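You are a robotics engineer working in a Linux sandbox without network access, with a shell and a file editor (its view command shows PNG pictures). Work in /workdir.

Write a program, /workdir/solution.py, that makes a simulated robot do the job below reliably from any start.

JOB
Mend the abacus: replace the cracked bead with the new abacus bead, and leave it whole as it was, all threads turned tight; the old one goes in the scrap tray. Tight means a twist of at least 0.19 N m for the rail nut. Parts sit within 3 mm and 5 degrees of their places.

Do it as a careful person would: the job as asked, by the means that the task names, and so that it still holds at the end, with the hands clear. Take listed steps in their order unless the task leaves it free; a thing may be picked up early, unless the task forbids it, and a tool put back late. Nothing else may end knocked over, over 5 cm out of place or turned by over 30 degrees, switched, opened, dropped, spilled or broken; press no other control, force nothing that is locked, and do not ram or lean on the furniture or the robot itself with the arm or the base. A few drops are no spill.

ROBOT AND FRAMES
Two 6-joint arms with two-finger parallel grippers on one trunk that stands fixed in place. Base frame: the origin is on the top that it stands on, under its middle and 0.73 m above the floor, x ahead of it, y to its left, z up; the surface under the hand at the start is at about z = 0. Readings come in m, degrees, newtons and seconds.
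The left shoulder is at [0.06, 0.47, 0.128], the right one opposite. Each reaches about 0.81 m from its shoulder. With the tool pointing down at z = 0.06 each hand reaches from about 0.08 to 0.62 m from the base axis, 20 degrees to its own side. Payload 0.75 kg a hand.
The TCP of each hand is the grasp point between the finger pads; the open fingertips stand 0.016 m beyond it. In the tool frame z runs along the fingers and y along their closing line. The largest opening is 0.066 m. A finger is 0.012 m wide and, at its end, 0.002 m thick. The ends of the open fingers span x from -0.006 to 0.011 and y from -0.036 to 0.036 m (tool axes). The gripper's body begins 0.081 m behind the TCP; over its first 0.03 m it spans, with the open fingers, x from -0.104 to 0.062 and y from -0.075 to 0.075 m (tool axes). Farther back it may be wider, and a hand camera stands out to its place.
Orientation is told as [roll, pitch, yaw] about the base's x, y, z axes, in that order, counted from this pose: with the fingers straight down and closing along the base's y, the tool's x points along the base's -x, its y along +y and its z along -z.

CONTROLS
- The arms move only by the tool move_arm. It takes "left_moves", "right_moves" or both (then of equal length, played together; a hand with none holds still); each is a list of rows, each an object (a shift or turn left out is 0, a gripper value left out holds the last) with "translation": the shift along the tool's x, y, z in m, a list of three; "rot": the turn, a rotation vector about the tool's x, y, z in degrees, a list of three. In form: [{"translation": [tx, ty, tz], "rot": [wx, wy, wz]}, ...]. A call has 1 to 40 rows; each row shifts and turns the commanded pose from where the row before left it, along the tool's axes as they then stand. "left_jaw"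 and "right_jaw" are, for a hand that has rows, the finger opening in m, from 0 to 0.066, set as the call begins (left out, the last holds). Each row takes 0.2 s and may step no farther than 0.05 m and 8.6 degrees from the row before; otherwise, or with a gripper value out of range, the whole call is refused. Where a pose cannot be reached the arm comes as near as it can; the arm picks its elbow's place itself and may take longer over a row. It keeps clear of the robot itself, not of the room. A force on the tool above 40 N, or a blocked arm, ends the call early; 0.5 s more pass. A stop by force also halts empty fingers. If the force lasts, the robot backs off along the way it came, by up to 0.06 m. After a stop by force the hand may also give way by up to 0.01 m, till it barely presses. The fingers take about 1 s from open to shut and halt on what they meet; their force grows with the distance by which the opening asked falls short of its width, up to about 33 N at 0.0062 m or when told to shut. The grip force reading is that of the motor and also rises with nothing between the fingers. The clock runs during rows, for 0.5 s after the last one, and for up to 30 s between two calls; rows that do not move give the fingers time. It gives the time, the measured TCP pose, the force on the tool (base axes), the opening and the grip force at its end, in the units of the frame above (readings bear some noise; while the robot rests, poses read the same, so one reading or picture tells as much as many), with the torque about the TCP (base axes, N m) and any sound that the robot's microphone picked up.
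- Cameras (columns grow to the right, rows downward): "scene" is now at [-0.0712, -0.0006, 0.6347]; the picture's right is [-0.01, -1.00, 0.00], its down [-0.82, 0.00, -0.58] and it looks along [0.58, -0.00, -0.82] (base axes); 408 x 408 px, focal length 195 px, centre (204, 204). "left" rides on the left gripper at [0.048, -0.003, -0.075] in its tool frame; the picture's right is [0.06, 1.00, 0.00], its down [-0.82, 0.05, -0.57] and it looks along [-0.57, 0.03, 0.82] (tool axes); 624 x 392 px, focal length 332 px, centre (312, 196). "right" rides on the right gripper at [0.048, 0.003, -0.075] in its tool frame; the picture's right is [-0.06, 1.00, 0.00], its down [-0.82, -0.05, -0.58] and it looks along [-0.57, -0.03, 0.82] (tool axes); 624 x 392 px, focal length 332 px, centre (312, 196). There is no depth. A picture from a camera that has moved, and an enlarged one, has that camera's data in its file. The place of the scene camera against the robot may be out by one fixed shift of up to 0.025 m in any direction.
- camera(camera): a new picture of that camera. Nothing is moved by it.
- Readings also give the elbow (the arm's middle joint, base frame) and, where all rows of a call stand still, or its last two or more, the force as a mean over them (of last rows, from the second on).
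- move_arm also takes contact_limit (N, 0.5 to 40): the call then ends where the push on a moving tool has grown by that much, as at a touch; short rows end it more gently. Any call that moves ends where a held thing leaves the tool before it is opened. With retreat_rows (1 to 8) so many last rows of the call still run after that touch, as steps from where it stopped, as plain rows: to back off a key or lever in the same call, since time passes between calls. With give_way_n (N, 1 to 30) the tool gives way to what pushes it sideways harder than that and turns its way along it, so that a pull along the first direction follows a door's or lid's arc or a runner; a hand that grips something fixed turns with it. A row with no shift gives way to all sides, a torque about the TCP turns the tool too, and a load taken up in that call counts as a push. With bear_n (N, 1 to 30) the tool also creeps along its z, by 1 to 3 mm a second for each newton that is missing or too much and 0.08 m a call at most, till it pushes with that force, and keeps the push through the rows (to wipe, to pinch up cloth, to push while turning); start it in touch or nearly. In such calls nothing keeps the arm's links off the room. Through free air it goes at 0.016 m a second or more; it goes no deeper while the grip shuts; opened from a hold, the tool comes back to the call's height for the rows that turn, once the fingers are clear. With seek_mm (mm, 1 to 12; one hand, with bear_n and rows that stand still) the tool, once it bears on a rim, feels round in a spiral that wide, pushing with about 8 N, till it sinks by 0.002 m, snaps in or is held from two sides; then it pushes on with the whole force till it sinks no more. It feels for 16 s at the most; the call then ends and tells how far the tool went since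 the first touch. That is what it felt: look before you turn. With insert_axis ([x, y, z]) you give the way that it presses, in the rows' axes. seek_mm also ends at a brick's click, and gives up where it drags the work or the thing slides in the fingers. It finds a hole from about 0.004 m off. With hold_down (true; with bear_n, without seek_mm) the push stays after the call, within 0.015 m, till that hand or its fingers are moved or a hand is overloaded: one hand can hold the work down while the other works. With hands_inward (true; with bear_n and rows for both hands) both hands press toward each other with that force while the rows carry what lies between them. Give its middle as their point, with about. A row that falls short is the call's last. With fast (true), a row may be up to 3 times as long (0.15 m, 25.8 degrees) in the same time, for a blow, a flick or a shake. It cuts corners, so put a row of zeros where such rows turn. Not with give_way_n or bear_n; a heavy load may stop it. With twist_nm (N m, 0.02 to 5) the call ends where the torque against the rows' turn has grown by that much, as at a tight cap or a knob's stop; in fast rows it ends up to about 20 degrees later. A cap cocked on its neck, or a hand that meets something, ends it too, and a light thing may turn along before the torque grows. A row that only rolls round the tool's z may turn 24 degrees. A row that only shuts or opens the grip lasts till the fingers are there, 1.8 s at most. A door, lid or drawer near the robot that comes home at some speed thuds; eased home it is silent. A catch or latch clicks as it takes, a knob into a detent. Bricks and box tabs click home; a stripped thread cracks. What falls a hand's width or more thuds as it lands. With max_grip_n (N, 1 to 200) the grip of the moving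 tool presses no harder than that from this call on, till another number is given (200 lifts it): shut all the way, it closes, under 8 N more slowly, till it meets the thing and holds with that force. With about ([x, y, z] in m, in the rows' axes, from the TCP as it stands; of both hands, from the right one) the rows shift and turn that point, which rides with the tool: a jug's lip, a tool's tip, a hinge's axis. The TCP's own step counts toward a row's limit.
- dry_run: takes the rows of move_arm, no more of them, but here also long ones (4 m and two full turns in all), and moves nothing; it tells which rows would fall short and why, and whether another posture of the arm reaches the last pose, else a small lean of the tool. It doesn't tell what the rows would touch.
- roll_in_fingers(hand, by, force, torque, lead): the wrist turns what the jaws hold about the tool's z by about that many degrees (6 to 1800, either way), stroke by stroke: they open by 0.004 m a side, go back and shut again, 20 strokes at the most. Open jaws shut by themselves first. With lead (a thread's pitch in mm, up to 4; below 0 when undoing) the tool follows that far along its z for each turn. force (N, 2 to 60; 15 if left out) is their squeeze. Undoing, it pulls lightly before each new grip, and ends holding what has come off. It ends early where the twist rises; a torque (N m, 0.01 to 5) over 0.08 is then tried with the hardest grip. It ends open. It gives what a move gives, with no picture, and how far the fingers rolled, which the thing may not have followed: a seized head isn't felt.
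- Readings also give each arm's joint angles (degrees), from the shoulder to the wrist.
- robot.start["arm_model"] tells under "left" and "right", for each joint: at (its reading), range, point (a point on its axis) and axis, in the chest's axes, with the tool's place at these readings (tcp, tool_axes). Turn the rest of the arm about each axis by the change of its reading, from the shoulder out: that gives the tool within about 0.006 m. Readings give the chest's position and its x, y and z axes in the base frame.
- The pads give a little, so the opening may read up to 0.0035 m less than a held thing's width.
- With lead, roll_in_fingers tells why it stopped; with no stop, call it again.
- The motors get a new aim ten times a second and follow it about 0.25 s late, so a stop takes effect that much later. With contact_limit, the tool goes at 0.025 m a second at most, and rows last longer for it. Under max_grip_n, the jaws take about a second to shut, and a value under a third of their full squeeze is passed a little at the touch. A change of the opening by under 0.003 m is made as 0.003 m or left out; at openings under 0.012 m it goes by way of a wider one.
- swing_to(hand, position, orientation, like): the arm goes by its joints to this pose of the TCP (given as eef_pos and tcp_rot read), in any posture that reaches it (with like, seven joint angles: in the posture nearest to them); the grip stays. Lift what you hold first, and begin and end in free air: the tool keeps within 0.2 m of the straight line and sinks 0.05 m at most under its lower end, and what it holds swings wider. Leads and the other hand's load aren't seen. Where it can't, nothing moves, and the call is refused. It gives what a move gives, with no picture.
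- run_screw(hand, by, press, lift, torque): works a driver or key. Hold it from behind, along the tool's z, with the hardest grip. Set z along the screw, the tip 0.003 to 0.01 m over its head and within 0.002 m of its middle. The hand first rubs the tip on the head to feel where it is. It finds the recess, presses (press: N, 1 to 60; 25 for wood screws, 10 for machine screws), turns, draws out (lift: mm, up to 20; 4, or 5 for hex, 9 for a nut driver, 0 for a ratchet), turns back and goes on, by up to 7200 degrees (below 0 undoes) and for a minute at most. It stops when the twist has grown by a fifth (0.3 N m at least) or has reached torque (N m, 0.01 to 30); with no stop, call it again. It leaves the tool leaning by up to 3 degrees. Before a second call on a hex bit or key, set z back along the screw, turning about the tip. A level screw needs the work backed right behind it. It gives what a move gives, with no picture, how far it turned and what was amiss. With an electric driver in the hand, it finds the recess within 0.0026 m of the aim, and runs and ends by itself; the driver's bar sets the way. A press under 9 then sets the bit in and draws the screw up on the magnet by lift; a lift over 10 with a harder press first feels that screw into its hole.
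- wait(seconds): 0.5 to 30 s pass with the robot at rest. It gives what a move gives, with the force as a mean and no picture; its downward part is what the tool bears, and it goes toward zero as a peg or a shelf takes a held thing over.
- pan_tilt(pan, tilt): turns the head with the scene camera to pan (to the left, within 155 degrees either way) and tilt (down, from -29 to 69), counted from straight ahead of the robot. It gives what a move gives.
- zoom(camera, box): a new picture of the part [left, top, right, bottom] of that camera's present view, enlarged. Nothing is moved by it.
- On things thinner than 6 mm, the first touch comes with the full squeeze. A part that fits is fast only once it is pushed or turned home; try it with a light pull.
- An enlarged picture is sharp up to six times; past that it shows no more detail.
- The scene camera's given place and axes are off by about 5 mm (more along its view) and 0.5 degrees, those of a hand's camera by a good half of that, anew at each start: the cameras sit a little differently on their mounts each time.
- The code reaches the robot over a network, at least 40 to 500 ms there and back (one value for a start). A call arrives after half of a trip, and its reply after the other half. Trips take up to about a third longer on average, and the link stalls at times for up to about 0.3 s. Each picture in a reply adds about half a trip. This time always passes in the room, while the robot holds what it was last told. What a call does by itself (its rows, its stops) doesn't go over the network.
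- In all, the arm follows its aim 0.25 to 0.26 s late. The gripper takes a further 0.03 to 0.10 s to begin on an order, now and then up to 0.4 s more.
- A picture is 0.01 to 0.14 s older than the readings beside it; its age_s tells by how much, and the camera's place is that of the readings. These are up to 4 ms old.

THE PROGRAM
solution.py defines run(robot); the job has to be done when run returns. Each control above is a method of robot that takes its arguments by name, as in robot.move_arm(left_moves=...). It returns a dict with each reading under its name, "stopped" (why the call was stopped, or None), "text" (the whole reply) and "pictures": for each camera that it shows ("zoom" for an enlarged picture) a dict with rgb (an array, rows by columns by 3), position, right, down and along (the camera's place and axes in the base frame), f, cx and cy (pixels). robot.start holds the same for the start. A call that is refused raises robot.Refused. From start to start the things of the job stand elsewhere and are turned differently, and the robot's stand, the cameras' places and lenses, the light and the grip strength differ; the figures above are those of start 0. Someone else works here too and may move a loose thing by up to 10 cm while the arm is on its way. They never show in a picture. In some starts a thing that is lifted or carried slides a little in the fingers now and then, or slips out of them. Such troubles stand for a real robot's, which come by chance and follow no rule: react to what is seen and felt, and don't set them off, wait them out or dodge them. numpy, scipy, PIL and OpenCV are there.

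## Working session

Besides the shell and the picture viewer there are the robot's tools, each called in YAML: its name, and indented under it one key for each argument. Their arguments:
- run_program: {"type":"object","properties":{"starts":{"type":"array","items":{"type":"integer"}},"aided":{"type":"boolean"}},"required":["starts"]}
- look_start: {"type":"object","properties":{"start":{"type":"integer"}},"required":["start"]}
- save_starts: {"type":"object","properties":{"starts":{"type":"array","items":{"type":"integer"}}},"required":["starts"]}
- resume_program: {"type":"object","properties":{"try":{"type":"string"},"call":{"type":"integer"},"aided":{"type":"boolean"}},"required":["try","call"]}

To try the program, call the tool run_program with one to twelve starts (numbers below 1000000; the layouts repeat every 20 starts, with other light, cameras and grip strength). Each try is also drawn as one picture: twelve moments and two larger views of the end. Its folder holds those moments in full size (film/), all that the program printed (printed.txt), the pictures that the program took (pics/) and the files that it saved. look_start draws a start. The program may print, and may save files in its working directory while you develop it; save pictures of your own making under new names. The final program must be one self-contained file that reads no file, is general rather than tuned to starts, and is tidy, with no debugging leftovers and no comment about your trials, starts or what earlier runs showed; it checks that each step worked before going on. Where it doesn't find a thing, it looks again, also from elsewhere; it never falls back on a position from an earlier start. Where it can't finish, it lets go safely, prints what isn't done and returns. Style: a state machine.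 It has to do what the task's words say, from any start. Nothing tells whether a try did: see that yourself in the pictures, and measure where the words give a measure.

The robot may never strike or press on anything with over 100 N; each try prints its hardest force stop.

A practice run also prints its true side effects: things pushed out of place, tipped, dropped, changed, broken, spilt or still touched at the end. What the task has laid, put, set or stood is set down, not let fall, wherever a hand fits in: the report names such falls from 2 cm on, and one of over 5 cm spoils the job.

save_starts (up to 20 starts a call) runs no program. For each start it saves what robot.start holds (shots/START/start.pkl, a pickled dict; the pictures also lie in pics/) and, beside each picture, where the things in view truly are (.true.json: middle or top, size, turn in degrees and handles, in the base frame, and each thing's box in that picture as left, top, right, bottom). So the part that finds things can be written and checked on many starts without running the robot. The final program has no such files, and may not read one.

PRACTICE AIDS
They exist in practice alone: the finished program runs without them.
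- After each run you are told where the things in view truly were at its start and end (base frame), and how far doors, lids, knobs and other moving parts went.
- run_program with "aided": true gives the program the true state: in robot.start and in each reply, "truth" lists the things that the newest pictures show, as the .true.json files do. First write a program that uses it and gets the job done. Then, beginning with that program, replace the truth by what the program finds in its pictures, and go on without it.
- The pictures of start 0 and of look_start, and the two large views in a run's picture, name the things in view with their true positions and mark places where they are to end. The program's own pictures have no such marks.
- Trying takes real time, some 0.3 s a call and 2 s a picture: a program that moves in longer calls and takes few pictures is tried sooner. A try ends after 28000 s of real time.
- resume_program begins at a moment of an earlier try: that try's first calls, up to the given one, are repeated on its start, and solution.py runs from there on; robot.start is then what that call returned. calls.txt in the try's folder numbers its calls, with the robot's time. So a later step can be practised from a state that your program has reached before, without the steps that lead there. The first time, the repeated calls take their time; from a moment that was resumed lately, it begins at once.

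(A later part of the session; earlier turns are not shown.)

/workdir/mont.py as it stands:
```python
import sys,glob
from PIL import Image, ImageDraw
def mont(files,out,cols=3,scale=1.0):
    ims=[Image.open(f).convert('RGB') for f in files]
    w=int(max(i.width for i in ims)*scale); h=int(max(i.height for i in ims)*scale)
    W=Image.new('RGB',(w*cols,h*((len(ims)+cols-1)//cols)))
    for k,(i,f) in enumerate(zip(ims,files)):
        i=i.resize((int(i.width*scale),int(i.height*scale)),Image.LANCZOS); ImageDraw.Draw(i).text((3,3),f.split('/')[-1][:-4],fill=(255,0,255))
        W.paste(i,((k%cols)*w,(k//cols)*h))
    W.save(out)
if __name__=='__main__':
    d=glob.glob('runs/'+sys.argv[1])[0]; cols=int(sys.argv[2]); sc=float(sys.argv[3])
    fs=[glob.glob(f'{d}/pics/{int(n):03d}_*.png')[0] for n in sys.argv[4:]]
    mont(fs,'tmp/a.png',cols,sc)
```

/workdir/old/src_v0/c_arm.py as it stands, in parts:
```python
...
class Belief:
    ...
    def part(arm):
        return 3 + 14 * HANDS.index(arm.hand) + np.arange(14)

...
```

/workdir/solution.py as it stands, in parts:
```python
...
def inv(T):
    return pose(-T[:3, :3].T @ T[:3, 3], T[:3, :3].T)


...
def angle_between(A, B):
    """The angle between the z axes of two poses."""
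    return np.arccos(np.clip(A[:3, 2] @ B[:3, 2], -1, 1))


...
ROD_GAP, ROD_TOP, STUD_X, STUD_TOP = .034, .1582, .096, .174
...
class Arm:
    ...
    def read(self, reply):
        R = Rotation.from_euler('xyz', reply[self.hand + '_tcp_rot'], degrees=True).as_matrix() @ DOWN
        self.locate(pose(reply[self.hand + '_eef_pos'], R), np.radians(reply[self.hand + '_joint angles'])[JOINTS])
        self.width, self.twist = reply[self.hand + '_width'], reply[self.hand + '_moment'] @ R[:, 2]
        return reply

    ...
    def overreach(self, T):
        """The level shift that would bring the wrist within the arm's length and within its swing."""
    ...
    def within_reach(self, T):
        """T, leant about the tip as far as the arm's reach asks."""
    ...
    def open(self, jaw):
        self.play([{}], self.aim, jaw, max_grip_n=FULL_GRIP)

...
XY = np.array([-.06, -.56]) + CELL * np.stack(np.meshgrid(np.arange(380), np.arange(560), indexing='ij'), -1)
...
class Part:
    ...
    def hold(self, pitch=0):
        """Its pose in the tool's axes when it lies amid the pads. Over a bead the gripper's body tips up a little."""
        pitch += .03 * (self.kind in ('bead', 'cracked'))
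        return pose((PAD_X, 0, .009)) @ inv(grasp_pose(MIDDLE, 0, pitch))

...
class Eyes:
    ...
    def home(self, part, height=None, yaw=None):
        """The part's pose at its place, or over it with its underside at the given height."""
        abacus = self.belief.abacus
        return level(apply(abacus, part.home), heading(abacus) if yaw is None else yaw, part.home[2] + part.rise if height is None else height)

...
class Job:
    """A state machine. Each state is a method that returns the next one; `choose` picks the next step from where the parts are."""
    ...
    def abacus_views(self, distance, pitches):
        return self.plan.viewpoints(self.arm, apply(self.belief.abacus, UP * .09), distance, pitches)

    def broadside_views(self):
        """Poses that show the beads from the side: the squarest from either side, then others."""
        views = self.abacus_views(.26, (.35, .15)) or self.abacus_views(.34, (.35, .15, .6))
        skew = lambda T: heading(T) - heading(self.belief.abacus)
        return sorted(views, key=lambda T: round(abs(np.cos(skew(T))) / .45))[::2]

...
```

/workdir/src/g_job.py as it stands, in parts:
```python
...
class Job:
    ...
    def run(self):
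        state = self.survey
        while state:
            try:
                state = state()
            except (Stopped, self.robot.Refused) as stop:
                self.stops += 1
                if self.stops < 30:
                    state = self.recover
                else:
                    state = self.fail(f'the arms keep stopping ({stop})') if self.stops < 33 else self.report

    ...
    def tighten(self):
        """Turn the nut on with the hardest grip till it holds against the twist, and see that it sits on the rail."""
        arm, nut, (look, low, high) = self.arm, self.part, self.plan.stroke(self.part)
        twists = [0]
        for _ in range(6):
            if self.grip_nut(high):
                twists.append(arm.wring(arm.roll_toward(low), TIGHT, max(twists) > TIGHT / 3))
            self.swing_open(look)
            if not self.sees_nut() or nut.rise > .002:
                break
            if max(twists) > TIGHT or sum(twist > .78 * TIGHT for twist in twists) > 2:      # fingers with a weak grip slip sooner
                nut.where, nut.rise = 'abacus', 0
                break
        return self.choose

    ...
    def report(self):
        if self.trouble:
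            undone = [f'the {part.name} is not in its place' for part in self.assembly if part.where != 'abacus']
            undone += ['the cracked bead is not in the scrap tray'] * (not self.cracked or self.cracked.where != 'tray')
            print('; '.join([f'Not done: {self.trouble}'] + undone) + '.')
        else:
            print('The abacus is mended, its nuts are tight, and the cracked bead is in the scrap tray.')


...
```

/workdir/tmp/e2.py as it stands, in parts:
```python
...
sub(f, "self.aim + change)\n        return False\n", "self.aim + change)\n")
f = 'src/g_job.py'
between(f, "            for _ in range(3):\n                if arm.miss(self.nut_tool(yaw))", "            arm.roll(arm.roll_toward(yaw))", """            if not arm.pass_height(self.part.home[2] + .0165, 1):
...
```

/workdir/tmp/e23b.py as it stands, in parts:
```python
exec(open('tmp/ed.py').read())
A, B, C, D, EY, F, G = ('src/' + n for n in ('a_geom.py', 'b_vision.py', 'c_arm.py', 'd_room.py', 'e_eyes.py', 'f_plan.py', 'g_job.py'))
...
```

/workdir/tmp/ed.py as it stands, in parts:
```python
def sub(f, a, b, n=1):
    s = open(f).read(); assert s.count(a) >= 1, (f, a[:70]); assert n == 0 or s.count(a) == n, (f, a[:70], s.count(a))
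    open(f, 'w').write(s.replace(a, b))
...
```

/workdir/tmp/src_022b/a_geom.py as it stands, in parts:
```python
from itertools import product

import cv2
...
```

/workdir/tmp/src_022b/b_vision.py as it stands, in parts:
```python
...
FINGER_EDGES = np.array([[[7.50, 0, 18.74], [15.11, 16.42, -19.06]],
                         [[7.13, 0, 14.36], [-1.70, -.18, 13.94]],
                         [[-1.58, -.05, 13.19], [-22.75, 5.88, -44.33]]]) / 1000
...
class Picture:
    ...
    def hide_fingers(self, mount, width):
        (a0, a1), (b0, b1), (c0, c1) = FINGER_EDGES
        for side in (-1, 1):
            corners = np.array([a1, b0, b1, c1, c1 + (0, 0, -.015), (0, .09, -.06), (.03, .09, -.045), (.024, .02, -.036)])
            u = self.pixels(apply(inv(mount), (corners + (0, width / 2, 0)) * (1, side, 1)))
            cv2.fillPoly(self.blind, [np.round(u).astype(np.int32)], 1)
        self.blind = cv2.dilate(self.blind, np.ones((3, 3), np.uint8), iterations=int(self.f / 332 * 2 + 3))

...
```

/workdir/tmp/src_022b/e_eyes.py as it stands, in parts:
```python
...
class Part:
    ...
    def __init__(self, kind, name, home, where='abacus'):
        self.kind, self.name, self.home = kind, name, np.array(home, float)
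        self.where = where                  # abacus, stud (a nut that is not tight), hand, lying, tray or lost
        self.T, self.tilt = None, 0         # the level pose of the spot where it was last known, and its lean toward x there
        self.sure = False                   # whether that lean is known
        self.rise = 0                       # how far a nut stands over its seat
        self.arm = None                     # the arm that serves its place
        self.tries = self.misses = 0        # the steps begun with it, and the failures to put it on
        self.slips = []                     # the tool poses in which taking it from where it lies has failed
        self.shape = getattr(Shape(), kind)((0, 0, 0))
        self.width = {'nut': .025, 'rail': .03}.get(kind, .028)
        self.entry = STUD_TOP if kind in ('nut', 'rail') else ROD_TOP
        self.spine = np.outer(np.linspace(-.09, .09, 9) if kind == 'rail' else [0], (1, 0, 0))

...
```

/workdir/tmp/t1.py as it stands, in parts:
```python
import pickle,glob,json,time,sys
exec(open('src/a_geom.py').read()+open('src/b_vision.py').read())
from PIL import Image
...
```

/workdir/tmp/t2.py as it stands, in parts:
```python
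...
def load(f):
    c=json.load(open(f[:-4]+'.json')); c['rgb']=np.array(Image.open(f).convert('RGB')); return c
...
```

```bash
cd /workdir; cat > tmp/reach.py <<'E'
exec(open('solution.py').read())
import pickle
class R:
    class Refused(Exception): pass
    def __init__(s, n): s.start = pickle.load(open(f'shots/{n}/start.pkl','rb'))
for x in (.188,.238,.288,.338,.388):
  for y in (0,.05,.1,.15,.2):
    job = Job(R(0)); c=np.array([x,y,0]); job.room.bare[:] = (XY[...,0] > -.03) & (XY[...,0] < .68)
    w = min(job.arms, key=lambda arm: np.linalg.norm(c - arm.chain.shoulder))
    job.belief.x[:3] = x, y, -np.pi/2
    eyes=job.eyes; out=[]
    lean=lambda arm,T: np.degrees(angle_between(arm.within_reach(T),T))
    for p in (eyes.rail, eyes.beads[0,1], eyes.beads[0,3]):
        out.append('%.0f/%.0f' % (lean(w, eyes.home(p)@inv(p.hold())), lean(w, eyes.home(p,p.entry+.016)@inv(p.hold()))))
    for nut in eyes.nuts:
        T = eyes.home(nut, STUD_TOP) @ inv(nut.hold())
        a = min(job.arms, key=lambda arm: np.linalg.norm(arm.overreach(T)) + .008 * (arm is not w))
        out.append('%s %.1f' % (a.hand[0], lean(a,T)))
    job.arm=w
    print(x,y,w.hand,out,len(job.broadside_views()), [len(job.abacus_views(d,(-.1,.15,.4))) for d in (.34,.27)])
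E
python3 tmp/reach.py
```

```text
0.188 0 right ['0/0', '0/0', '0/0', 'l 0.0', 'r 0.0'] 7 [10, 18]
0.188 0.05 left ['0/0', '0/0', '0/0', 'l 0.0', 'r 0.0'] 8 [12, 36]
0.188 0.1 left ['0/0', '0/0', '0/0', 'l 0.0', 'l 0.0'] 10 [26, 40]
0.188 0.15 left ['0/0', '0/0', '0/0', 'l 0.0', 'l 0.0'] 11 [34, 39]
0.188 0.2 left ['0/0', '0/0', '0/0', 'l 0.0', 'l 0.0'] 12 [36, 42]
0.238 0 right ['0/0', '0/0', '0/0', 'l 0.0', 'r 0.0'] 8 [10, 14]
0.238 0.05 left ['0/0', '0/0', '0/0', 'l 0.0', 'r 0.0'] 9 [12, 36]
0.238 0.1 left ['0/0', '0/0', '0/0', 'l 0.0', 'l 0.0'] 12 [20, 41]
0.238 0.15 left ['0/0', '0/0', '0/0', 'l 0.0', 'l 0.0'] 14 [36, 45]
0.238 0.2 left ['0/0', '0/0', '0/0', 'l 0.0', 'l 0.0'] 16 [38, 50]
0.288 0 right ['0/0', '0/0', '0/0', 'l 0.0', 'r 0.0'] 9 [11, 15]
0.288 0.05 left ['0/0', '0/0', '0/0', 'l 0.0', 'r 0.0'] 11 [13, 38]
0.288 0.1 left ['0/0', '0/0', '0/0', 'l 0.0', 'l 0.0'] 14 [16, 45]
0.288 0.15 left ['0/0', '0/0', '0/0', 'l 0.0', 'l 0.0'] 16 [35, 50]
0.288 0.2 left ['0/0', '0/0', '0/0', 'l 0.0', 'l 0.0'] 18 [41, 51]
0.338 0 right ['1/6', '0/5', '0/5', 'l 0.0', 'r 0.0'] 8 [11, 14]
0.338 0.05 left ['0/0', '0/0', '0/0', 'l 0.0', 'r 0.0'] 10 [14, 18]
0.338 0.1 left ['0/0', '0/0', '0/0', 'l 0.0', 'l 3.8'] 14 [17, 43]
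0.338 0.15 left ['0/0', '0/0', '0/0', 'l 0.0', 'l 0.0'] 17 [18, 49]
0.338 0.2 left ['0/0', '0/0', '0/0', 'l 0.0', 'l 0.0'] 19 [40, 56]
0.388 0 right ['8/13', '3/12', '6/12', 'l 0.0', 'r 0.0'] 7 [10, 14]
0.388 0.05 left ['0/3', '0/0', '0/0', 'l 0.0', 'r 1.1'] 10 [13, 18]
0.388 0.1 left ['0/0', '0/0', '0/0', 'l 0.0', 'l 10.9'] 12 [17, 25]
0.388 0.15 left ['0/0', '0/0', '0/0', 'l 0.0', 'l 0.3'] 14 [20, 48]
0.388 0.2 left ['0/0', '0/0', '0/0', 'l 0.0', 'l 0.0'] 17 [24, 50]
```

```bash
cd /workdir; for d in runs/0{19,20,21,22,23}_*; do grep -m1 -A12 INSPECT $d/log.txt | grep -m1 -o 'travel [a-z]*' | sed "s|^|$(basename $d) |"; done | grep right
python3 - <<'E'
exec(open('tmp/ed.py').read())
sub('src/b_vision.py', "(a0, a1), (b0, b1), (c0, c1) = FINGER_EDGES", "(_, a1), (b0, b1), (_, c1) = FINGER_EDGES")
sub('src/a_geom.py', "from itertools import product\n", '''"""Mend the abacus: take off its nuts, its rail and the beads over the cracked one, swap that bead, and build it up again.

Shapes of the abacus and its parts are fitted to the pictures of the hand cameras, which also tells how each hand truly
lies against its readings. `Job`, at the end of the file, is the state machine."""
from itertools import product
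''')
sub('src/e_eyes.py', "        self.rise = 0                       # how far a nut stands over its seat\n",
    "        self.rise = self.twist = 0          # how far a nut stands over its seat, and the twist that it has held against\n")
g='src/g_job.py'
sub(g, "nut.where, nut.rise = 'abacus', 0\n                break", "nut.where, nut.rise, nut.twist = 'abacus', 0, max(twists)\n                break")
sub(g, """            print('The abacus is mended, its nuts are tight, and the cracked bead is in the scrap tray.')
""", """            twists = ' and '.join(f'{nut.twist:.2f}' for nut in self.eyes.nuts)
            print(f'The abacus is mended, its nuts held against {twists} N m, and the cracked bead is in the scrap tray.')
""")
sub(g, """                self.stops += 1
""", """                print(f'Interrupted in {state.__name__} ({self.part.name if self.part else "no part"}): {str(stop).split(";")[0]}')
                self.stops += 1
""")
E
./build.sh; python3 -m py_compile solution.py && echo ok; sed -n 1,12p solution.py; grep -n '#' solution.py | cut -c1-170 | grep -v -- '-----' ; cp -r src tmp/src_024
```

```text
021_start64 travel right
023_start104 travel right
ok
"""Mend the abacus: take off its nuts, its rail and the beads over the cracked one, swap that bead, and build it up again.

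Shapes of the abacus and its parts are fitted to the pictures of the hand cameras, which also tells how each hand truly
lies against its readings. `Job`, at the end of the file, is the state machine."""
from itertools import product

import cv2
import numpy as np
from scipy import ndimage
from scipy.spatial.transform import Rotation

# ---------------------------------------------------------------- poses
79:KIND = np.array([0, 1, 2, 2, 2, 2, 2, 3, 3, 4, 1, 3])      # green, dark, warm, anything, not green
81:# The abacus in its own axes: x runs along the rail, and the origin is on the table under its middle.
440:FRICTION = np.radians([.25, .58, .52, .19, .17, .35])      # how far a joint trails its aim, either way
441:SLIP = np.radians([.13, .2, .18, .07, .08, .12])           # how unevenly a joint makes a small step
442:SCATTER = .001                                             # how far the aim of any one move is off
443:STRETCH = .592                                             # the farthest that the wrist is sent from the shoulder
444:SWING = np.radians(75)                                     # the farthest that an arm is swung toward the trunk
445:TWIST = np.radians(155)                                    # the farthest that the wrist is rolled either way
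446:LONG_ROLL = np.radians(23.9)                               # the most that the wrist rolls in one row
448:PAD_X = .002                                               # how far the middle of the pads lies off the wrist's axis
589:        self.load, self.hold = None, np.eye(4)      # the part in the fingers, and its pose in the tool's axes
595:    # readings
643:    # reach
671:    # the aim of the joints, which they trail by their sag and their slack
720:    # moves
840:BULK = [(0, BOARD, .008), (0, (.107, .016), .178), (-.1, (.019, .028), .057), (.1, (.019, .028), .057)]      # middle, half size, height
842:TALL = .28      # the height given to any big thing on the table
956:MIDDLE = UP * .0085      # the point of a part by which it is gripped
964:        self.where = where                  # abacus, stud (a nut that is not tight), hand, lying, tray or lost
965:        self.T, self.tilt = None, 0         # the level pose of the spot where it was last known, and its lean toward x there
966:        self.sure = False                   # whether that lean is known
967:        self.rise = self.twist = 0          # how far a nut stands over its seat, and the twist that it has held against
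968:        self.arm = None                     # the arm that serves its place
969:        self.tries = self.misses = 0        # the steps begun with it, and the failures to put it on
970:        self.slips = []                     # the tool poses in which taking it from where it lies has failed
1039:    # the scene camera
1073:    # the abacus in a hand's camera
1111:    # single parts in a hand's camera
1198:    # the table
1268:PITCH = np.radians([-37, 42])      # how far the hand can pitch with its fingertips at the table
1270:STEADY = .45                       # a part that is let go with less lean than this stands upright
1325:            crosswise = not part.round and abs(np.sin(yaw)) > .1      # such a grip only serves to move the part to a better spot
1380:        shared = np.max(list(spans.values()), 0) < .65      # kept free for passing a part from arm to arm
1407:TIGHT = .36         # N m; the job asks for 0.19 at least, and the wrist's friction adds to the reading
1408:LIGHT_GRIP = 9      # N; leaves a loose nut free to find its thread
1411:FREE = .0053        # the rise at which a nut comes off its thread
1718:        last = high if look > low else look + np.pi      # the last stroke ends with the camera broadside
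1946:            if max(twists) > TIGHT or sum(twist > .78 * TIGHT for twist in twists) > 2:      # fingers with a weak grip slip sooner
```

run_program:
  starts: [112,113,114,115,116,117,118,119,120,121,122,123]
  aided: false

```text
start 112: the program ran to its end; ended at 1035 s after 582 calls; force stops 0; side effects: none; picture: runs/024_start112/film.png
truly, at the start (base frame, m): abacus bead middle [0.238, 0.118, 0.033], turned -90.0 degrees; abacus bead middle [0.238, 0.084, 0.033], turned -90.0 degrees; abacus bead middle [0.238, 0.016, 0.033], turned -90.0 degrees; abacus bead middle [0.238, -0.018, 0.033], turned -90.0 degrees; abacus beam middle [0.238, 0.05, 0.059], turned -90.0 degrees; abacus bead middle [0.238, 0.118, 0.091], turned -90.0 degrees; abacus bead middle [0.238, 0.118, 0.108], turned -90.0 degrees; abacus bead middle [0.238, 0.118, 0.125], turned -90.0 degrees; abacus bead middle [0.238, 0.084, 0.091], turned -90.0 degrees; abacus bead middle [0.238, 0.084, 0.108], turned -90.0 degrees; abacus bead middle [0.238, 0.084, 0.125], turned -90.0 degrees; abacus bead middle [0.238, 0.05, 0.074], turned -90.0 degrees; abacus bead middle [0.14, -0.198, 0.009], turned -6.0 degrees; abacus bead middle [0.238, 0.05, 0.108], turned -90.0 degrees; abacus bead middle [0.238, 0.05, 0.125], turned -90.0 degrees; abacus bead middle [0.238, 0.016, 0.091], turned -90.0 degrees
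truly, at the end (base frame, m): abacus bead middle [0.238, 0.118, 0.033], turned -90.0 degrees; abacus bead middle [0.238, 0.084, 0.033], turned -90.0 degrees; abacus bead middle [0.238, 0.049, 0.033], turned -90.0 degrees; abacus bead middle [0.238, 0.015, 0.033], turned -90.0 degrees; abacus bead middle [0.238, -0.019, 0.033], turned -90.0 degrees; abacus beam middle [0.238, 0.05, 0.059], turned -90.0 degrees; abacus bead middle [0.238, 0.118, 0.074], turned -90.0 degrees; abacus bead middle [0.238, 0.118, 0.091], turned -90.0 degrees; abacus bead middle [0.238, 0.118, 0.108], turned -90.0 degrees; abacus bead middle [0.238, 0.118, 0.125], turned -90.0 degrees; abacus bead middle [0.238, 0.084, 0.074], turned -90.0 degrees; abacus bead middle [0.238, 0.084, 0.091], turned -90.0 degrees; abacus bead middle [0.238, 0.084, 0.108], turned -90.0 degrees; abacus bead middle [0.238, 0.084, 0.125], turned -90.0 degrees; abacus bead middle [0.238, 0.05, 0.074], turned -90.0 degrees; abacus bead middle [0.238, 0.049, 0.091], turned 10.0 degrees
Interrupted in pick_up (near rail nut): stopped in row 5 (left hand): the held thing left the tool
The abacus is mended, its nuts held against 0.38 and 0.38 N m, and the cracked bead is in the scrap tray.

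start 113: the program ran to its end; ended at 956 s after 534 calls; force stops 0; side effects: none; picture: runs/024_start113/film.png
truly, at the start (base frame, m): abacus beam middle [0.288, 0.15, 0.059], turned -90.0 degrees; abacus bead middle [0.288, 0.218, 0.125], turned -90.0 degrees; abacus bead middle [0.288, 0.184, 0.125], turned -90.0 degrees; abacus bead middle [0.265, -0.086, 0.009], turned -96.0 degrees; abacus bead middle [0.288, 0.15, 0.125], turned -90.0 degrees; abacus bead middle [0.288, 0.116, 0.125], turned -90.0 degrees; abacus bead middle [0.288, 0.082, 0.125], turned -90.0 degrees; abacus rail middle [0.288, 0.15, 0.156], turned -90.0 degrees; rail nut middle [0.288, 0.246, 0.17], turned -90.0 degrees; rail nut middle [0.288, 0.054, 0.17], turned -90.0 degrees; soroban scrap top [0.367, -0.186, 0.004], turned -96.0 degrees; leaflet middle [0.487, 0.451, 0.133], turned -80.0 degrees; scrap tray middle [0.367, -0.186, 0.013], turned -96.0 degrees; abacus frame middle [0.288, 0.15, 0.091], turned -90.0 degrees
truly, at the end (base frame, m): abacus bead middle [0.288, 0.218, 0.033], turned -90.0 degrees; abacus bead middle [0.288, 0.184, 0.033], turned -90.0 degrees; abacus bead middle [0.288, 0.15, 0.033], turned -90.0 degrees; abacus bead middle [0.288, 0.117, 0.033], turned -90.0 degrees; abacus bead middle [0.288, 0.083, 0.033], turned -90.0 degrees; abacus beam middle [0.288, 0.15, 0.059], turned -90.0 degrees; abacus bead middle [0.288, 0.218, 0.074], turned -90.0 degrees; abacus bead middle [0.288, 0.218, 0.091], turned -90.0 degrees; abacus bead middle [0.288, 0.218, 0.108], turned -90.0 degrees; abacus bead middle [0.288, 0.218, 0.125], turned -90.0 degrees; abacus bead middle [0.288, 0.184, 0.074], turned -90.0 degrees; abacus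 bead middle [0.288, 0.184, 0.091], turned -90.0 degrees; abacus bead middle [0.288, 0.184, 0.108], turned -90.0 degrees; abacus bead middle [0.288, 0.184, 0.125], turned -90.0 degrees; abacus bead middle [0.288, 0.15, 0.074], turned -90.0 degrees; abacus bead middle [0.288, 0.15, 0.091], turned 157.0 degrees
The abacus is mended, its nuts held against 0.36 and 0.52 N m, and the cracked bead is in the scrap tray.

start 114: the program ran to its end; ended at 916 s after 576 calls; force stops 0; side effects: none; picture: runs/024_start114/film.png
truly, at the start (base frame, m): abacus beam middle [0.188, 0.1, 0.059], turned -90.0 degrees; abacus bead middle [0.188, 0.134, 0.125], turned -90.0 degrees; abacus bead middle [0.099, -0.097, 0.009], turned 170.0 degrees; abacus bead middle [0.188, 0.1, 0.125], turned -90.0 degrees; abacus bead middle [0.188, 0.066, 0.125], turned -90.0 degrees; abacus bead middle [0.188, 0.032, 0.125], turned -90.0 degrees; abacus rail middle [0.188, 0.1, 0.156], turned -90.0 degrees; rail nut middle [0.188, 0.196, 0.17], turned -90.0 degrees; rail nut middle [0.188, 0.004, 0.17], turned -90.0 degrees; soroban scrap top [0.333, -0.089, 0.004], turned -105.0 degrees; leaflet middle [0.482, 0.408, 0.133], turned -80.0 degrees; abacus frame middle [0.188, 0.1, 0.091], turned -90.0 degrees; polish tin middle [0.538, -0.42, 0.013], turned -90.0 degrees; scrap tray middle [0.333, -0.089, 0.013], turned -105.0 degrees
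truly, at the end (base frame, m): abacus bead middle [0.189, 0.168, 0.033], turned -90.0 degrees; abacus bead middle [0.188, 0.133, 0.033], turned -90.0 degrees; abacus bead middle [0.188, 0.099, 0.033], turned -90.0 degrees; abacus bead middle [0.188, 0.065, 0.033], turned -90.0 degrees; abacus bead middle [0.188, 0.031, 0.033], turned -90.0 degrees; abacus beam middle [0.188, 0.1, 0.059], turned -90.0 degrees; abacus bead middle [0.188, 0.168, 0.074], turned -90.0 degrees; abacus bead middle [0.188, 0.168, 0.091], turned -90.0 degrees; abacus bead middle [0.188, 0.168, 0.108], turned -90.0 degrees; abacus bead middle [0.188, 0.168, 0.125], turned -90.0 degrees; abacus bead middle [0.188, 0.134, 0.074], turned -90.0 degrees; abacus bead middle [0.188, 0.134, 0.091], turned -90.0 degrees; abacus bead middle [0.188, 0.134, 0.108], turned -90.0 degrees; abacus bead middle [0.188, 0.134, 0.125], turned -90.0 degrees; abacus bead middle [0.188, 0.1, 0.074], turned -90.0 degrees; abacus bead middle [0.189, 0.1, 0.091], turned 80.0 degrees
The abacus is mended, its nuts held against 0.57 and 0.40 N m, and the cracked bead is in the scrap tray.

start 115: the program ran to its end; ended at 1009 s after 580 calls; force stops 0; side effects: none; picture: runs/024_start115/film.png
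truly, at the start (base frame, m): abacus bead middle [0.338, 0.168, 0.033], turned -90.0 degrees; abacus bead middle [0.338, 0.134, 0.033], turned -90.0 degrees; abacus bead middle [0.338, 0.1, 0.033], turned -90.0 degrees; abacus bead middle [0.338, 0.066, 0.033], turned -90.0 degrees; abacus bead middle [0.338, 0.032, 0.033], turned -90.0 degrees; abacus beam middle [0.338, 0.1, 0.059], turned -90.0 degrees; abacus bead middle [0.338, 0.168, 0.074], turned -90.0 degrees; abacus bead middle [0.338, 0.168, 0.091], turned -90.0 degrees; abacus bead middle [0.338, 0.168, 0.108], turned -90.0 degrees; abacus bead middle [0.338, 0.168, 0.125], turned -90.0 degrees; abacus bead middle [0.338, 0.134, 0.074], turned -90.0 degrees; abacus bead middle [0.338, 0.134, 0.091], turned -90.0 degrees; abacus bead middle [0.338, 0.134, 0.108], turned -90.0 degrees; abacus bead middle [0.338, 0.134, 0.125], turned -90.0 degrees; abacus bead middle [0.338, 0.1, 0.074], turned -90.0 degrees; abacus bead middle [0.39, -0.054, 0.009], turned 89.0 degrees
truly, at the end (base frame, m): abacus bead middle [0.339, 0.168, 0.033], turned -90.0 degrees; abacus bead middle [0.338, 0.134, 0.033], turned -90.0 degrees; abacus bead middle [0.338, 0.1, 0.033], turned -90.0 degrees; abacus bead middle [0.338, 0.066, 0.033], turned -90.0 degrees; abacus bead middle [0.338, 0.032, 0.033], turned -90.0 degrees; abacus beam middle [0.338, 0.1, 0.059], turned -90.0 degrees; abacus bead middle [0.338, 0.168, 0.074], turned -90.0 degrees; abacus bead middle [0.338, 0.168, 0.091], turned -90.0 degrees; abacus bead middle [0.338, 0.168, 0.108], turned -90.0 degrees; abacus bead middle [0.338, 0.168, 0.125], turned -90.0 degrees; abacus bead middle [0.338, 0.134, 0.074], turned -90.0 degrees; abacus bead middle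 [0.338, 0.134, 0.091], turned -90.0 degrees; abacus bead middle [0.338, 0.134, 0.108], turned -90.0 degrees; abacus bead middle [0.338, 0.134, 0.125], turned -90.0 degrees; abacus bead middle [0.338, 0.1, 0.074], turned -90.0 degrees; abacus bead middle [0.338, 0.1, 0.091], turned 7.0 degrees
The abacus is mended, its nuts held against 0.42 and 0.45 N m, and the cracked bead is in the scrap tray.

start 116: the program ran to its end; ended at 400 s after 227 calls; force stops 0; side effects: none; picture: runs/024_start116/film.png
truly, at the start (base frame, m): abacus bead middle [0.338, 0.168, 0.033], turned -90.0 degrees; abacus bead middle [0.338, 0.134, 0.033], turned -90.0 degrees; abacus bead middle [0.338, 0.1, 0.033], turned -90.0 degrees; abacus bead middle [0.338, 0.066, 0.033], turned -90.0 degrees; abacus bead middle [0.338, 0.032, 0.033], turned -90.0 degrees; abacus beam middle [0.338, 0.1, 0.059], turned -90.0 degrees; abacus bead middle [0.338, 0.168, 0.074], turned -90.0 degrees; abacus bead middle [0.338, 0.168, 0.091], turned -90.0 degrees; abacus bead middle [0.338, 0.168, 0.108], turned -90.0 degrees; abacus bead middle [0.338, 0.168, 0.125], turned -90.0 degrees; abacus bead middle [0.338, 0.134, 0.074], turned -90.0 degrees; abacus bead middle [0.338, 0.134, 0.091], turned -90.0 degrees; abacus bead middle [0.338, 0.134, 0.108], turned -90.0 degrees; abacus bead middle [0.338, 0.134, 0.125], turned -90.0 degrees; abacus bead middle [0.338, 0.1, 0.074], turned -90.0 degrees; abacus bead middle [0.231, -0.055, 0.009], turned 132.0 degrees
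truly, at the end (base frame, m): abacus beam middle [0.338, 0.099, 0.059], turned -90.0 degrees; abacus bead middle [0.338, 0.133, 0.125], turned -90.0 degrees; abacus bead middle [0.231, -0.055, 0.009], turned 132.0 degrees; abacus bead middle [0.337, 0.065, 0.125], turned -90.0 degrees; abacus bead middle [0.337, 0.031, 0.125], turned -90.0 degrees; abacus rail middle [0.337, 0.099, 0.156], turned -90.0 degrees; rail nut middle [0.283, 0.306, 0.008], turned -85.0 degrees; rail nut middle [0.644, 0.017, 0.008], turned 141.0 degrees; soroban scrap top [0.378, -0.159, 0.004], turned -110.0 degrees; leaflet middle [0.538, 0.459, 0.133], turned -78.0 degrees; scrap tray middle [0.378, -0.159, 0.013], turned -110.0 degrees; abacus frame middle [0.338, 0.1, 0.091], turned -90.0 degrees
Not done: the far rail nut was not found within reach; the new bead is not in its place; the near rail nut is not in its place; the far rail nut is not in its place; the cracked bead is not in the scrap tray.

start 117: the program ran to its end; ended at 998 s after 645 calls; force stops 0; side effects: none; picture: runs/024_start117/film.png
truly, at the start (base frame, m): abacus bead middle [0.338, 0.168, 0.033], turned -90.0 degrees; abacus bead middle [0.338, 0.134, 0.033], turned -90.0 degrees; abacus bead middle [0.338, 0.1, 0.033], turned -90.0 degrees; abacus bead middle [0.338, 0.066, 0.033], turned -90.0 degrees; abacus bead middle [0.338, 0.032, 0.033], turned -90.0 degrees; abacus beam middle [0.338, 0.1, 0.059], turned -90.0 degrees; abacus bead middle [0.338, 0.168, 0.074], turned -90.0 degrees; abacus bead middle [0.338, 0.168, 0.091], turned -90.0 degrees; abacus bead middle [0.338, 0.168, 0.108], turned -90.0 degrees; abacus bead middle [0.338, 0.168, 0.125], turned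 -90.0 degrees; abacus bead middle [0.338, 0.134, 0.074], turned -90.0 degrees; abacus bead middle [0.338, 0.134, 0.091], turned -90.0 degrees; abacus bead middle [0.338, 0.134, 0.108], turned -90.0 degrees; abacus bead middle [0.338, 0.134, 0.125], turned -90.0 degrees; abacus bead middle [0.338, 0.1, 0.074], turned -90.0 degrees; abacus bead middle [0.195, 0.01, 0.009], turned -167.0 degrees
truly, at the end (base frame, m): abacus bead middle [0.338, 0.169, 0.033], turned -90.0 degrees; abacus bead middle [0.338, 0.135, 0.033], turned -90.0 degrees; abacus bead middle [0.338, 0.101, 0.033], turned -90.0 degrees; abacus bead middle [0.338, 0.066, 0.033], turned -90.0 degrees; abacus bead middle [0.338, 0.032, 0.033], turned -91.0 degrees; abacus beam middle [0.338, 0.1, 0.059], turned -90.0 degrees; abacus bead middle [0.338, 0.168, 0.074], turned -90.0 degrees; abacus bead middle [0.338, 0.168, 0.091], turned -90.0 degrees; abacus bead middle [0.338, 0.168, 0.108], turned -90.0 degrees; abacus bead middle [0.338, 0.168, 0.125], turned -90.0 degrees; abacus bead middle [0.338, 0.134, 0.074], turned -90.0 degrees; abacus bead middle [0.338, 0.134, 0.091], turned -90.0 degrees; abacus bead middle [0.338, 0.134, 0.108], turned -90.0 degrees; abacus bead middle [0.338, 0.134, 0.125], turned -90.0 degrees; abacus bead middle [0.338, 0.1, 0.074], turned -90.0 degrees; abacus bead middle [0.338, 0.1, 0.091], turned 178.0 degrees
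The abacus is mended, its nuts held against 0.45 and 0.53 N m, and the cracked bead is in the scrap tray.

start 118: the program ran to its end; ended at 872 s after 572 calls; force stops 0; side effects: none; picture: runs/024_start118/film.png
truly, at the start (base frame, m): abacus beam middle [0.288, 0.15, 0.059], turned -90.0 degrees; abacus bead middle [0.288, 0.218, 0.091], turned -90.0 degrees; abacus bead middle [0.288, 0.218, 0.108], turned -90.0 degrees; abacus bead middle [0.288, 0.218, 0.125], turned -90.0 degrees; abacus bead middle [0.288, 0.184, 0.091], turned -90.0 degrees; abacus bead middle [0.288, 0.184, 0.108], turned -90.0 degrees; abacus bead middle [0.288, 0.184, 0.125], turned -90.0 degrees; abacus bead middle [0.444, 0.142, 0.009], turned -141.0 degrees; abacus bead middle [0.288, 0.15, 0.125], turned -90.0 degrees; abacus bead middle [0.288, 0.116, 0.108], turned -90.0 degrees; abacus bead middle [0.288, 0.116, 0.125], turned -90.0 degrees; abacus bead middle [0.288, 0.082, 0.125], turned -90.0 degrees; abacus rail middle [0.288, 0.15, 0.156], turned -90.0 degrees; rail nut middle [0.288, 0.246, 0.17], turned -90.0 degrees; rail nut middle [0.288, 0.054, 0.17], turned -90.0 degrees; cracked bead middle [0.288, 0.15, 0.091], turned -90.0 degrees
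truly, at the end (base frame, m): abacus bead middle [0.288, 0.218, 0.033], turned -90.0 degrees; abacus bead middle [0.288, 0.184, 0.033], turned -90.0 degrees; abacus bead middle [0.288, 0.15, 0.033], turned -90.0 degrees; abacus bead middle [0.288, 0.116, 0.033], turned -90.0 degrees; abacus bead middle [0.288, 0.082, 0.033], turned -90.0 degrees; abacus beam middle [0.288, 0.15, 0.059], turned -90.0 degrees; abacus bead middle [0.288, 0.218, 0.074], turned -90.0 degrees; abacus bead middle [0.288, 0.218, 0.091], turned -90.0 degrees; abacus bead middle [0.288, 0.218, 0.108], turned -90.0 degrees; abacus bead middle [0.288, 0.218, 0.125], turned -90.0 degrees; abacus bead middle [0.288, 0.184, 0.074], turned -90.0 degrees; abacus bead middle [0.288, 0.184, 0.091], turned -90.0 degrees; abacus bead middle [0.288, 0.184, 0.108], turned -90.0 degrees; abacus bead middle [0.288, 0.184, 0.125], turned -90.0 degrees; abacus bead middle [0.288, 0.15, 0.074], turned -90.0 degrees; abacus bead middle [0.288, 0.149, 0.091], turned 172.0 degrees
The abacus is mended, its nuts held against 0.44 and 0.44 N m, and the cracked bead is in the scrap tray.

start 119: the program ran to its end; ended at 882 s after 607 calls; force stops 0; side effects: none; picture: runs/024_start119/film.png
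truly, at the start (base frame, m): abacus beam middle [0.338, 0.1, 0.059], turned -90.0 degrees; abacus bead middle [0.338, 0.168, 0.125], turned -90.0 degrees; abacus bead middle [0.338, 0.134, 0.125], turned -90.0 degrees; abacus bead middle [0.234, 0.094, 0.009], turned -43.0 degrees; abacus bead middle [0.338, 0.1, 0.125], turned -90.0 degrees; abacus bead middle [0.338, 0.032, 0.108], turned -90.0 degrees; abacus bead middle [0.338, 0.032, 0.125], turned -90.0 degrees; abacus rail middle [0.338, 0.1, 0.156], turned -90.0 degrees; rail nut middle [0.338, 0.196, 0.17], turned -90.0 degrees; rail nut middle [0.338, 0.004, 0.17], turned -90.0 degrees; soroban scrap top [0.33, -0.257, 0.004], turned 178.0 degrees; abacus frame middle [0.338, 0.1, 0.091], turned -90.0 degrees; leaflet middle [0.563, 0.447, 0.133], turned -107.0 degrees; scrap tray middle [0.33, -0.257, 0.013], turned 178.0 degrees
truly, at the end (base frame, m): abacus bead middle [0.338, 0.167, 0.033], turned -90.0 degrees; abacus bead middle [0.338, 0.133, 0.033], turned -90.0 degrees; abacus bead middle [0.338, 0.099, 0.033], turned -90.0 degrees; abacus bead middle [0.338, 0.065, 0.033], turned -90.0 degrees; abacus bead middle [0.338, 0.031, 0.033], turned -90.0 degrees; abacus beam middle [0.338, 0.099, 0.059], turned -90.0 degrees; abacus bead middle [0.339, 0.167, 0.074], turned -90.0 degrees; abacus bead middle [0.339, 0.167, 0.091], turned -90.0 degrees; abacus bead middle [0.339, 0.167, 0.108], turned -90.0 degrees; abacus bead middle [0.339, 0.167, 0.125], turned -90.0 degrees; abacus bead middle [0.338, 0.133, 0.074], turned -90.0 degrees; abacus bead middle [0.338, 0.133, 0.091], turned -90.0 degrees; abacus bead middle [0.338, 0.133, 0.108], turned -90.0 degrees; abacus bead middle [0.338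, 0.133, 0.125], turned -90.0 degrees; abacus bead middle [0.339, 0.099, 0.074], turned -90.0 degrees; abacus bead middle [0.339, 0.099, 0.091], turned 48.0 degrees
The abacus is mended, its nuts held against 0.39 and 0.41 N m, and the cracked bead is in the scrap tray.

start 120: the program ran to its end; ended at 1089 s after 588 calls; force stops 0; side effects: none; picture: runs/024_start120/film.png
truly, at the start (base frame, m): abacus bead middle [0.338, 0.168, 0.033], turned -90.0 degrees; abacus bead middle [0.338, 0.134, 0.033], turned -90.0 degrees; abacus bead middle [0.338, 0.1, 0.033], turned -90.0 degrees; abacus bead middle [0.338, 0.066, 0.033], turned -90.0 degrees; abacus bead middle [0.338, 0.032, 0.033], turned -90.0 degrees; abacus beam middle [0.338, 0.1, 0.059], turned -90.0 degrees; abacus bead middle [0.338, 0.168, 0.074], turned -90.0 degrees; abacus bead middle [0.338, 0.168, 0.091], turned -90.0 degrees; abacus bead middle [0.338, 0.168, 0.108], turned -90.0 degrees; abacus bead middle [0.338, 0.168, 0.125], turned -90.0 degrees; abacus bead middle [0.338, 0.134, 0.074], turned -90.0 degrees; abacus bead middle [0.338, 0.134, 0.091], turned -90.0 degrees; abacus bead middle [0.338, 0.134, 0.108], turned -90.0 degrees; abacus bead middle [0.338, 0.134, 0.125], turned -90.0 degrees; abacus bead middle [0.338, 0.1, 0.074], turned -90.0 degrees; abacus bead middle [0.196, -0.002, 0.009], turned 164.0 degrees
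truly, at the end (base frame, m): abacus bead middle [0.338, 0.169, 0.033], turned -90.0 degrees; abacus bead middle [0.338, 0.135, 0.033], turned -90.0 degrees; abacus bead middle [0.338, 0.101, 0.033], turned -90.0 degrees; abacus bead middle [0.338, 0.067, 0.033], turned -91.0 degrees; abacus bead middle [0.338, 0.033, 0.033], turned -91.0 degrees; abacus beam middle [0.338, 0.101, 0.059], turned -90.0 degrees; abacus bead middle [0.338, 0.169, 0.074], turned -90.0 degrees; abacus bead middle [0.338, 0.169, 0.091], turned -90.0 degrees; abacus bead middle [0.338, 0.169, 0.108], turned -90.0 degrees; abacus bead middle [0.338, 0.169, 0.125], turned -90.0 degrees; abacus bead middle [0.338, 0.135, 0.074], turned -90.0 degrees; abacus bead middle [0.338, 0.135, 0.091], turned -90.0 degrees; abacus bead middle [0.338, 0.135, 0.108], turned -90.0 degrees; abacus bead middle [0.338, 0.135, 0.125], turned -90.0 degrees; abacus bead middle [0.338, 0.101, 0.074], turned -90.0 degrees; abacus bead middle [0.338, 0.101, 0.091], turned 148.0 degrees
The abacus is mended, its nuts held against 0.44 and 0.44 N m, and the cracked bead is in the scrap tray.

start 121: the program ran to its end; ended at 945 s after 589 calls; force stops 0; side effects: none; picture: runs/024_start121/film.png
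truly, at the start (base frame, m): abacus bead middle [0.338, 0.168, 0.033], turned -90.0 degrees; abacus bead middle [0.338, 0.134, 0.033], turned -90.0 degrees; abacus bead middle [0.338, 0.1, 0.033], turned -90.0 degrees; abacus bead middle [0.338, 0.066, 0.033], turned -90.0 degrees; abacus bead middle [0.338, 0.032, 0.033], turned -90.0 degrees; abacus beam middle [0.338, 0.1, 0.059], turned -90.0 degrees; abacus bead middle [0.338, 0.168, 0.074], turned -90.0 degrees; abacus bead middle [0.338, 0.168, 0.091], turned -90.0 degrees; abacus bead middle [0.338, 0.168, 0.108], turned -90.0 degrees; abacus bead middle [0.338, 0.168, 0.125], turned -90.0 degrees; abacus bead middle [0.338, 0.134, 0.074], turned -90.0 degrees; abacus bead middle [0.338, 0.134, 0.091], turned -90.0 degrees; abacus bead middle [0.338, 0.134, 0.108], turned -90.0 degrees; abacus bead middle [0.338, 0.134, 0.125], turned -90.0 degrees; abacus bead middle [0.338, 0.1, 0.074], turned -90.0 degrees; abacus bead middle [0.197, 0.057, 0.009], turned 133.0 degrees
truly, at the end (base frame, m): abacus bead middle [0.338, 0.168, 0.033], turned -90.0 degrees; abacus bead middle [0.338, 0.134, 0.033], turned -90.0 degrees; abacus bead middle [0.339, 0.1, 0.033], turned -90.0 degrees; abacus bead middle [0.339, 0.066, 0.033], turned -90.0 degrees; abacus bead middle [0.339, 0.032, 0.033], turned -90.0 degrees; abacus beam middle [0.339, 0.1, 0.059], turned -90.0 degrees; abacus bead middle [0.338, 0.168, 0.074], turned -90.0 degrees; abacus bead middle [0.338, 0.168, 0.091], turned -90.0 degrees; abacus bead middle [0.338, 0.168, 0.108], turned -90.0 degrees; abacus bead middle [0.338, 0.168, 0.125], turned -90.0 degrees; abacus bead middle [0.338, 0.134, 0.074], turned -90.0 degrees; abacus bead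 middle [0.338, 0.134, 0.091], turned -90.0 degrees; abacus bead middle [0.338, 0.134, 0.108], turned -90.0 degrees; abacus bead middle [0.339, 0.134, 0.125], turned -90.0 degrees; abacus bead middle [0.339, 0.1, 0.074], turned -89.0 degrees; abacus bead middle [0.338, 0.1, 0.091], turned 112.0 degrees
The abacus is mended, its nuts held against 0.53 and 0.48 N m, and the cracked bead is in the scrap tray.

start 122: the program ran to its end; ended at 1075 s after 753 calls; force stops 2, the hardest at 55 N; side effects: none; picture: runs/024_start122/film.png
truly, at the start (base frame, m): abacus bead middle [0.338, 0.168, 0.033], turned -90.0 degrees; abacus bead middle [0.338, 0.134, 0.033], turned -90.0 degrees; abacus bead middle [0.338, 0.1, 0.033], turned -90.0 degrees; abacus bead middle [0.338, 0.066, 0.033], turned -90.0 degrees; abacus bead middle [0.338, 0.032, 0.033], turned -90.0 degrees; abacus beam middle [0.338, 0.1, 0.059], turned -90.0 degrees; abacus bead middle [0.338, 0.168, 0.074], turned -90.0 degrees; abacus bead middle [0.338, 0.168, 0.091], turned -90.0 degrees; abacus bead middle [0.338, 0.168, 0.108], turned -90.0 degrees; abacus bead middle [0.338, 0.168, 0.125], turned -90.0 degrees; abacus bead middle [0.338, 0.134, 0.074], turned -90.0 degrees; abacus bead middle [0.338, 0.134, 0.091], turned -90.0 degrees; abacus bead middle [0.338, 0.134, 0.108], turned -90.0 degrees; abacus bead middle [0.338, 0.134, 0.125], turned -90.0 degrees; abacus bead middle [0.338, 0.1, 0.074], turned -90.0 degrees; abacus bead middle [0.141, 0.07, 0.009], turned -133.0 degrees
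truly, at the end (base frame, m): abacus bead middle [0.339, 0.169, 0.033], turned -90.0 degrees; abacus bead middle [0.339, 0.135, 0.033], turned -91.0 degrees; abacus bead middle [0.338, 0.101, 0.033], turned -91.0 degrees; abacus bead middle [0.338, 0.067, 0.033], turned -90.0 degrees; abacus bead middle [0.338, 0.032, 0.033], turned -90.0 degrees; abacus beam middle [0.338, 0.1, 0.059], turned -90.0 degrees; abacus bead middle [0.339, 0.168, 0.074], turned -91.0 degrees; abacus bead middle [0.339, 0.168, 0.091], turned -91.0 degrees; abacus bead middle [0.339, 0.168, 0.108], turned -91.0 degrees; abacus bead middle [0.339, 0.168, 0.125], turned -91.0 degrees; abacus bead middle [0.338, 0.134, 0.074], turned -90.0 degrees; abacus bead middle [0.338, 0.134, 0.091], turned -90.0 degrees; abacus bead middle [0.338, 0.134, 0.108], turned -90.0 degrees; abacus bead middle [0.338, 0.134, 0.125], turned -90.0 degrees; abacus bead middle [0.338, 0.1, 0.074], turned -90.0 degrees; abacus bead middle [0.338, 0.101, 0.091], turned -114.0 degrees
Interrupted in unscrew (far rail nut): stopped in row 6 (left hand): the held thing left the tool
Interrupted in unscrew (far rail nut): stopped in row 8 (left hand): the force on the tool passed its limit at 53 N (the readings are from after the stop)
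Interrupted in unscrew (far rail nut): stopped in row 7 (left hand): the force on the tool passed its limit at 55 N (the readings are from after the stop)
Interrupted in unscrew (far rail nut): stopped in row 8 (left hand): the held thing left the tool
Interrupted in unscrew (far rail nut): stopped in row 8 (left hand): the held thing left the tool
The abacus is mended, its nuts held against 0.37 and 0.48 N m, and the cracked bead is in the scrap tray.

start 123: the program ran to its end; ended at 848 s after 568 calls; force stops 0; side effects: none; picture: runs/024_start123/film.png
truly, at the start (base frame, m): abacus beam middle [0.188, 0.15, 0.059], turned -90.0 degrees; abacus bead middle [0.188, 0.218, 0.125], turned -90.0 degrees; abacus bead middle [0.188, 0.184, 0.125], turned -90.0 degrees; abacus bead middle [0.264, 0.007, 0.009], turned 92.0 degrees; abacus bead middle [0.188, 0.15, 0.125], turned -90.0 degrees; abacus bead middle [0.188, 0.116, 0.125], turned -90.0 degrees; abacus bead middle [0.188, 0.082, 0.125], turned -90.0 degrees; abacus rail middle [0.188, 0.15, 0.156], turned -90.0 degrees; rail nut middle [0.188, 0.246, 0.17], turned -90.0 degrees; rail nut middle [0.188, 0.054, 0.17], turned -90.0 degrees; soroban scrap top [0.255, -0.092, 0.004], turned 166.0 degrees; leaflet middle [0.51, 0.445, 0.133], turned -84.0 degrees; abacus frame middle [0.188, 0.15, 0.091], turned -90.0 degrees; polish tin middle [0.538, -0.37, 0.013], turned -90.0 degrees
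truly, at the end (base frame, m): abacus bead middle [0.188, 0.218, 0.033], turned -90.0 degrees; abacus bead middle [0.188, 0.184, 0.033], turned -90.0 degrees; abacus bead middle [0.188, 0.15, 0.033], turned -90.0 degrees; abacus bead middle [0.188, 0.116, 0.033], turned -90.0 degrees; abacus bead middle [0.187, 0.082, 0.033], turned -90.0 degrees; abacus beam middle [0.188, 0.15, 0.059], turned -90.0 degrees; abacus bead middle [0.188, 0.217, 0.074], turned -90.0 degrees; abacus bead middle [0.188, 0.217, 0.091], turned -90.0 degrees; abacus bead middle [0.188, 0.217, 0.108], turned -90.0 degrees; abacus bead middle [0.188, 0.217, 0.125], turned -90.0 degrees; abacus bead middle [0.188, 0.183, 0.074], turned -90.0 degrees; abacus bead middle [0.188, 0.183, 0.091], turned -90.0 degrees; abacus bead middle [0.188, 0.183, 0.108], turned -90.0 degrees; abacus bead middle [0.188, 0.183, 0.125], turned -90.0 degrees; abacus bead middle [0.188, 0.15, 0.074], turned -90.0 degrees; abacus bead middle [0.188, 0.15, 0.091], turned 21.0 degrees
Interrupted in set_down (rail): stopped in row 5 (left hand): the held thing left the tool
Interrupted in pick_up (far rail nut): stopped in row 6 (left hand): the held thing left the tool
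The abacus is mended, its nuts held against 0.42 and 0.38 N m, and the cracked bead is in the scrap tray.
```

```bash
cd /workdir; cat mv.py; ls runs/024_start116/pics | wc -l; ls runs/024_start116/pics | grep png | tr '\n' ' '; echo; ls runs/024_start116/film; sed -n 95,175p runs/024_start116/calls.txt | tr '\n' ';'
```

```text
import sys
from mont import mont
# python3 mv.py cols scale run:n,n,n run:n ...
fs=[f'runs/{a.split(":")[0]}/v{int(n):03d}.jpg' for a in sys.argv[3:] for n in a.split(':')[1].split(',')]
mont(fs,'tmp/a.png',int(sys.argv[1]),float(sys.argv[2]))
138
000_left.png 000_right.png 000_scene.png 003_left.png 007_right.png 010_scene.png 011_zoom.png 012_scene.png 013_zoom.png 014_zoom.png 015_zoom.png 017_left.png 020_left.png 023_left.png 025_scene.png 026_zoom.png 027_zoom.png 028_zoom.png 031_left.png 034_left.png 044_left.png 051_left.png 057_left.png 064_left.png 070_left.png 077_left.png 083_left.png 090_left.png 097_left.png 101_left.png 105_left.png 108_left.png 111_left.png 121_left.png 132_left.png 139_left.png 149_left.png 158_left.png 168_left.png 179_left.png 188_left.png 200_left.png 202_left.png 204_left.png 207_left.png 209_left.png 211_scene.png 212_zoom.png 213_zoom.png 214_zoom.png 216_left.png 218_left.png 220_left.png 224_right.png 226_right.png 229_right.png 232_left.png 235_right.png 239_left.png 241_left.png 244_right.png 246_right.png 248_right.png 251_right.png 254_left.png 256_left.png 258_left.png 260_left.png 263_left.png 
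00_0s.png
01_13s.png
02_38s.png
03_56s.png
04_85s.png
05_112s.png
06_143s.png
07_190s.png
08_236s.png
09_278s.png
10_336s.png
11_400s.png
95 168.9 s move_arm;96 172.0 s move_arm;97 173.1 s move_arm;98 176.3 s move_arm;99 176.5 s camera;100 177.9 s move_arm;101 178.8 s move_arm;102 179.7 s move_arm;103 180.5 s move_arm;104 182.2 s move_arm;105 185.3 s move_arm;106 186.4 s move_arm;107 189.5 s move_arm;108 189.7 s camera;109 191.3 s move_arm;110 193.0 s move_arm;111 196.2 s move_arm;112 197.3 s move_arm;113 200.4 s move_arm;114 200.6 s camera;115 202.0 s move_arm;116 203.0 s move_arm;117 203.8 s move_arm;118 204.8 s move_arm;119 206.5 s move_arm;120 209.6 s move_arm;121 210.9 s move_arm;122 214.0 s move_arm;123 214.2 s camera;124 215.8 s move_arm;125 216.7 s move_arm;126 218.3 s move_arm;127 221.4 s move_arm;128 222.5 s move_arm;129 223.4 s move_arm;130 226.5 s move_arm;131 226.7 s camera;132 228.2 s move_arm;133 229.1 s move_arm;134 230.0 s move_arm;135 230.9 s move_arm;136 232.6 s move_arm;137 235.9 s move_arm;138 236.9 s move_arm;139 240.0 s move_arm;140 240.2 s camera;141 241.9 s move_arm;142 243.0 s move_arm;143 243.9 s move_arm;144 244.8 s move_arm;145 246.5 s move_arm;146 249.6 s move_arm;147 250.7 s move_arm;148 251.6 s move_arm;149 254.7 s move_arm;150 254.8 s camera;151 256.2 s move_arm;152 257.1 s move_arm;153 258.1 s move_arm;154 259.8 s move_arm;155 262.8 s move_arm;156 263.9 s move_arm;157 267.1 s move_arm;158 267.3 s camera;159 268.6 s move_arm;160 269.6 s move_arm;161 270.5 s move_arm;162 271.4 s move_arm;163 272.2 s move_arm;164 273.1 s move_arm;165 274.9 s move_arm;166 278.2 s move_arm;167 279.3 s move_arm;168 282.4 s move_arm;169 282.6 s camera;170 289.6 s move_arm;171 289.8 s camera;172 291.8 s move_arm;173 292.0 s camera;174 294.6 s move_arm;175 294.8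 s camera;
```

```bash
cd /workdir; python3 - <<'E'
from mont import mont
mont([f'runs/024_start116/pics/{n:03d}_left.png' for n in (108,111,121,132,139,149,158,168,179,188,200,202)],'tmp/a.png',3,.8)
E
```

```text
(no output)
```

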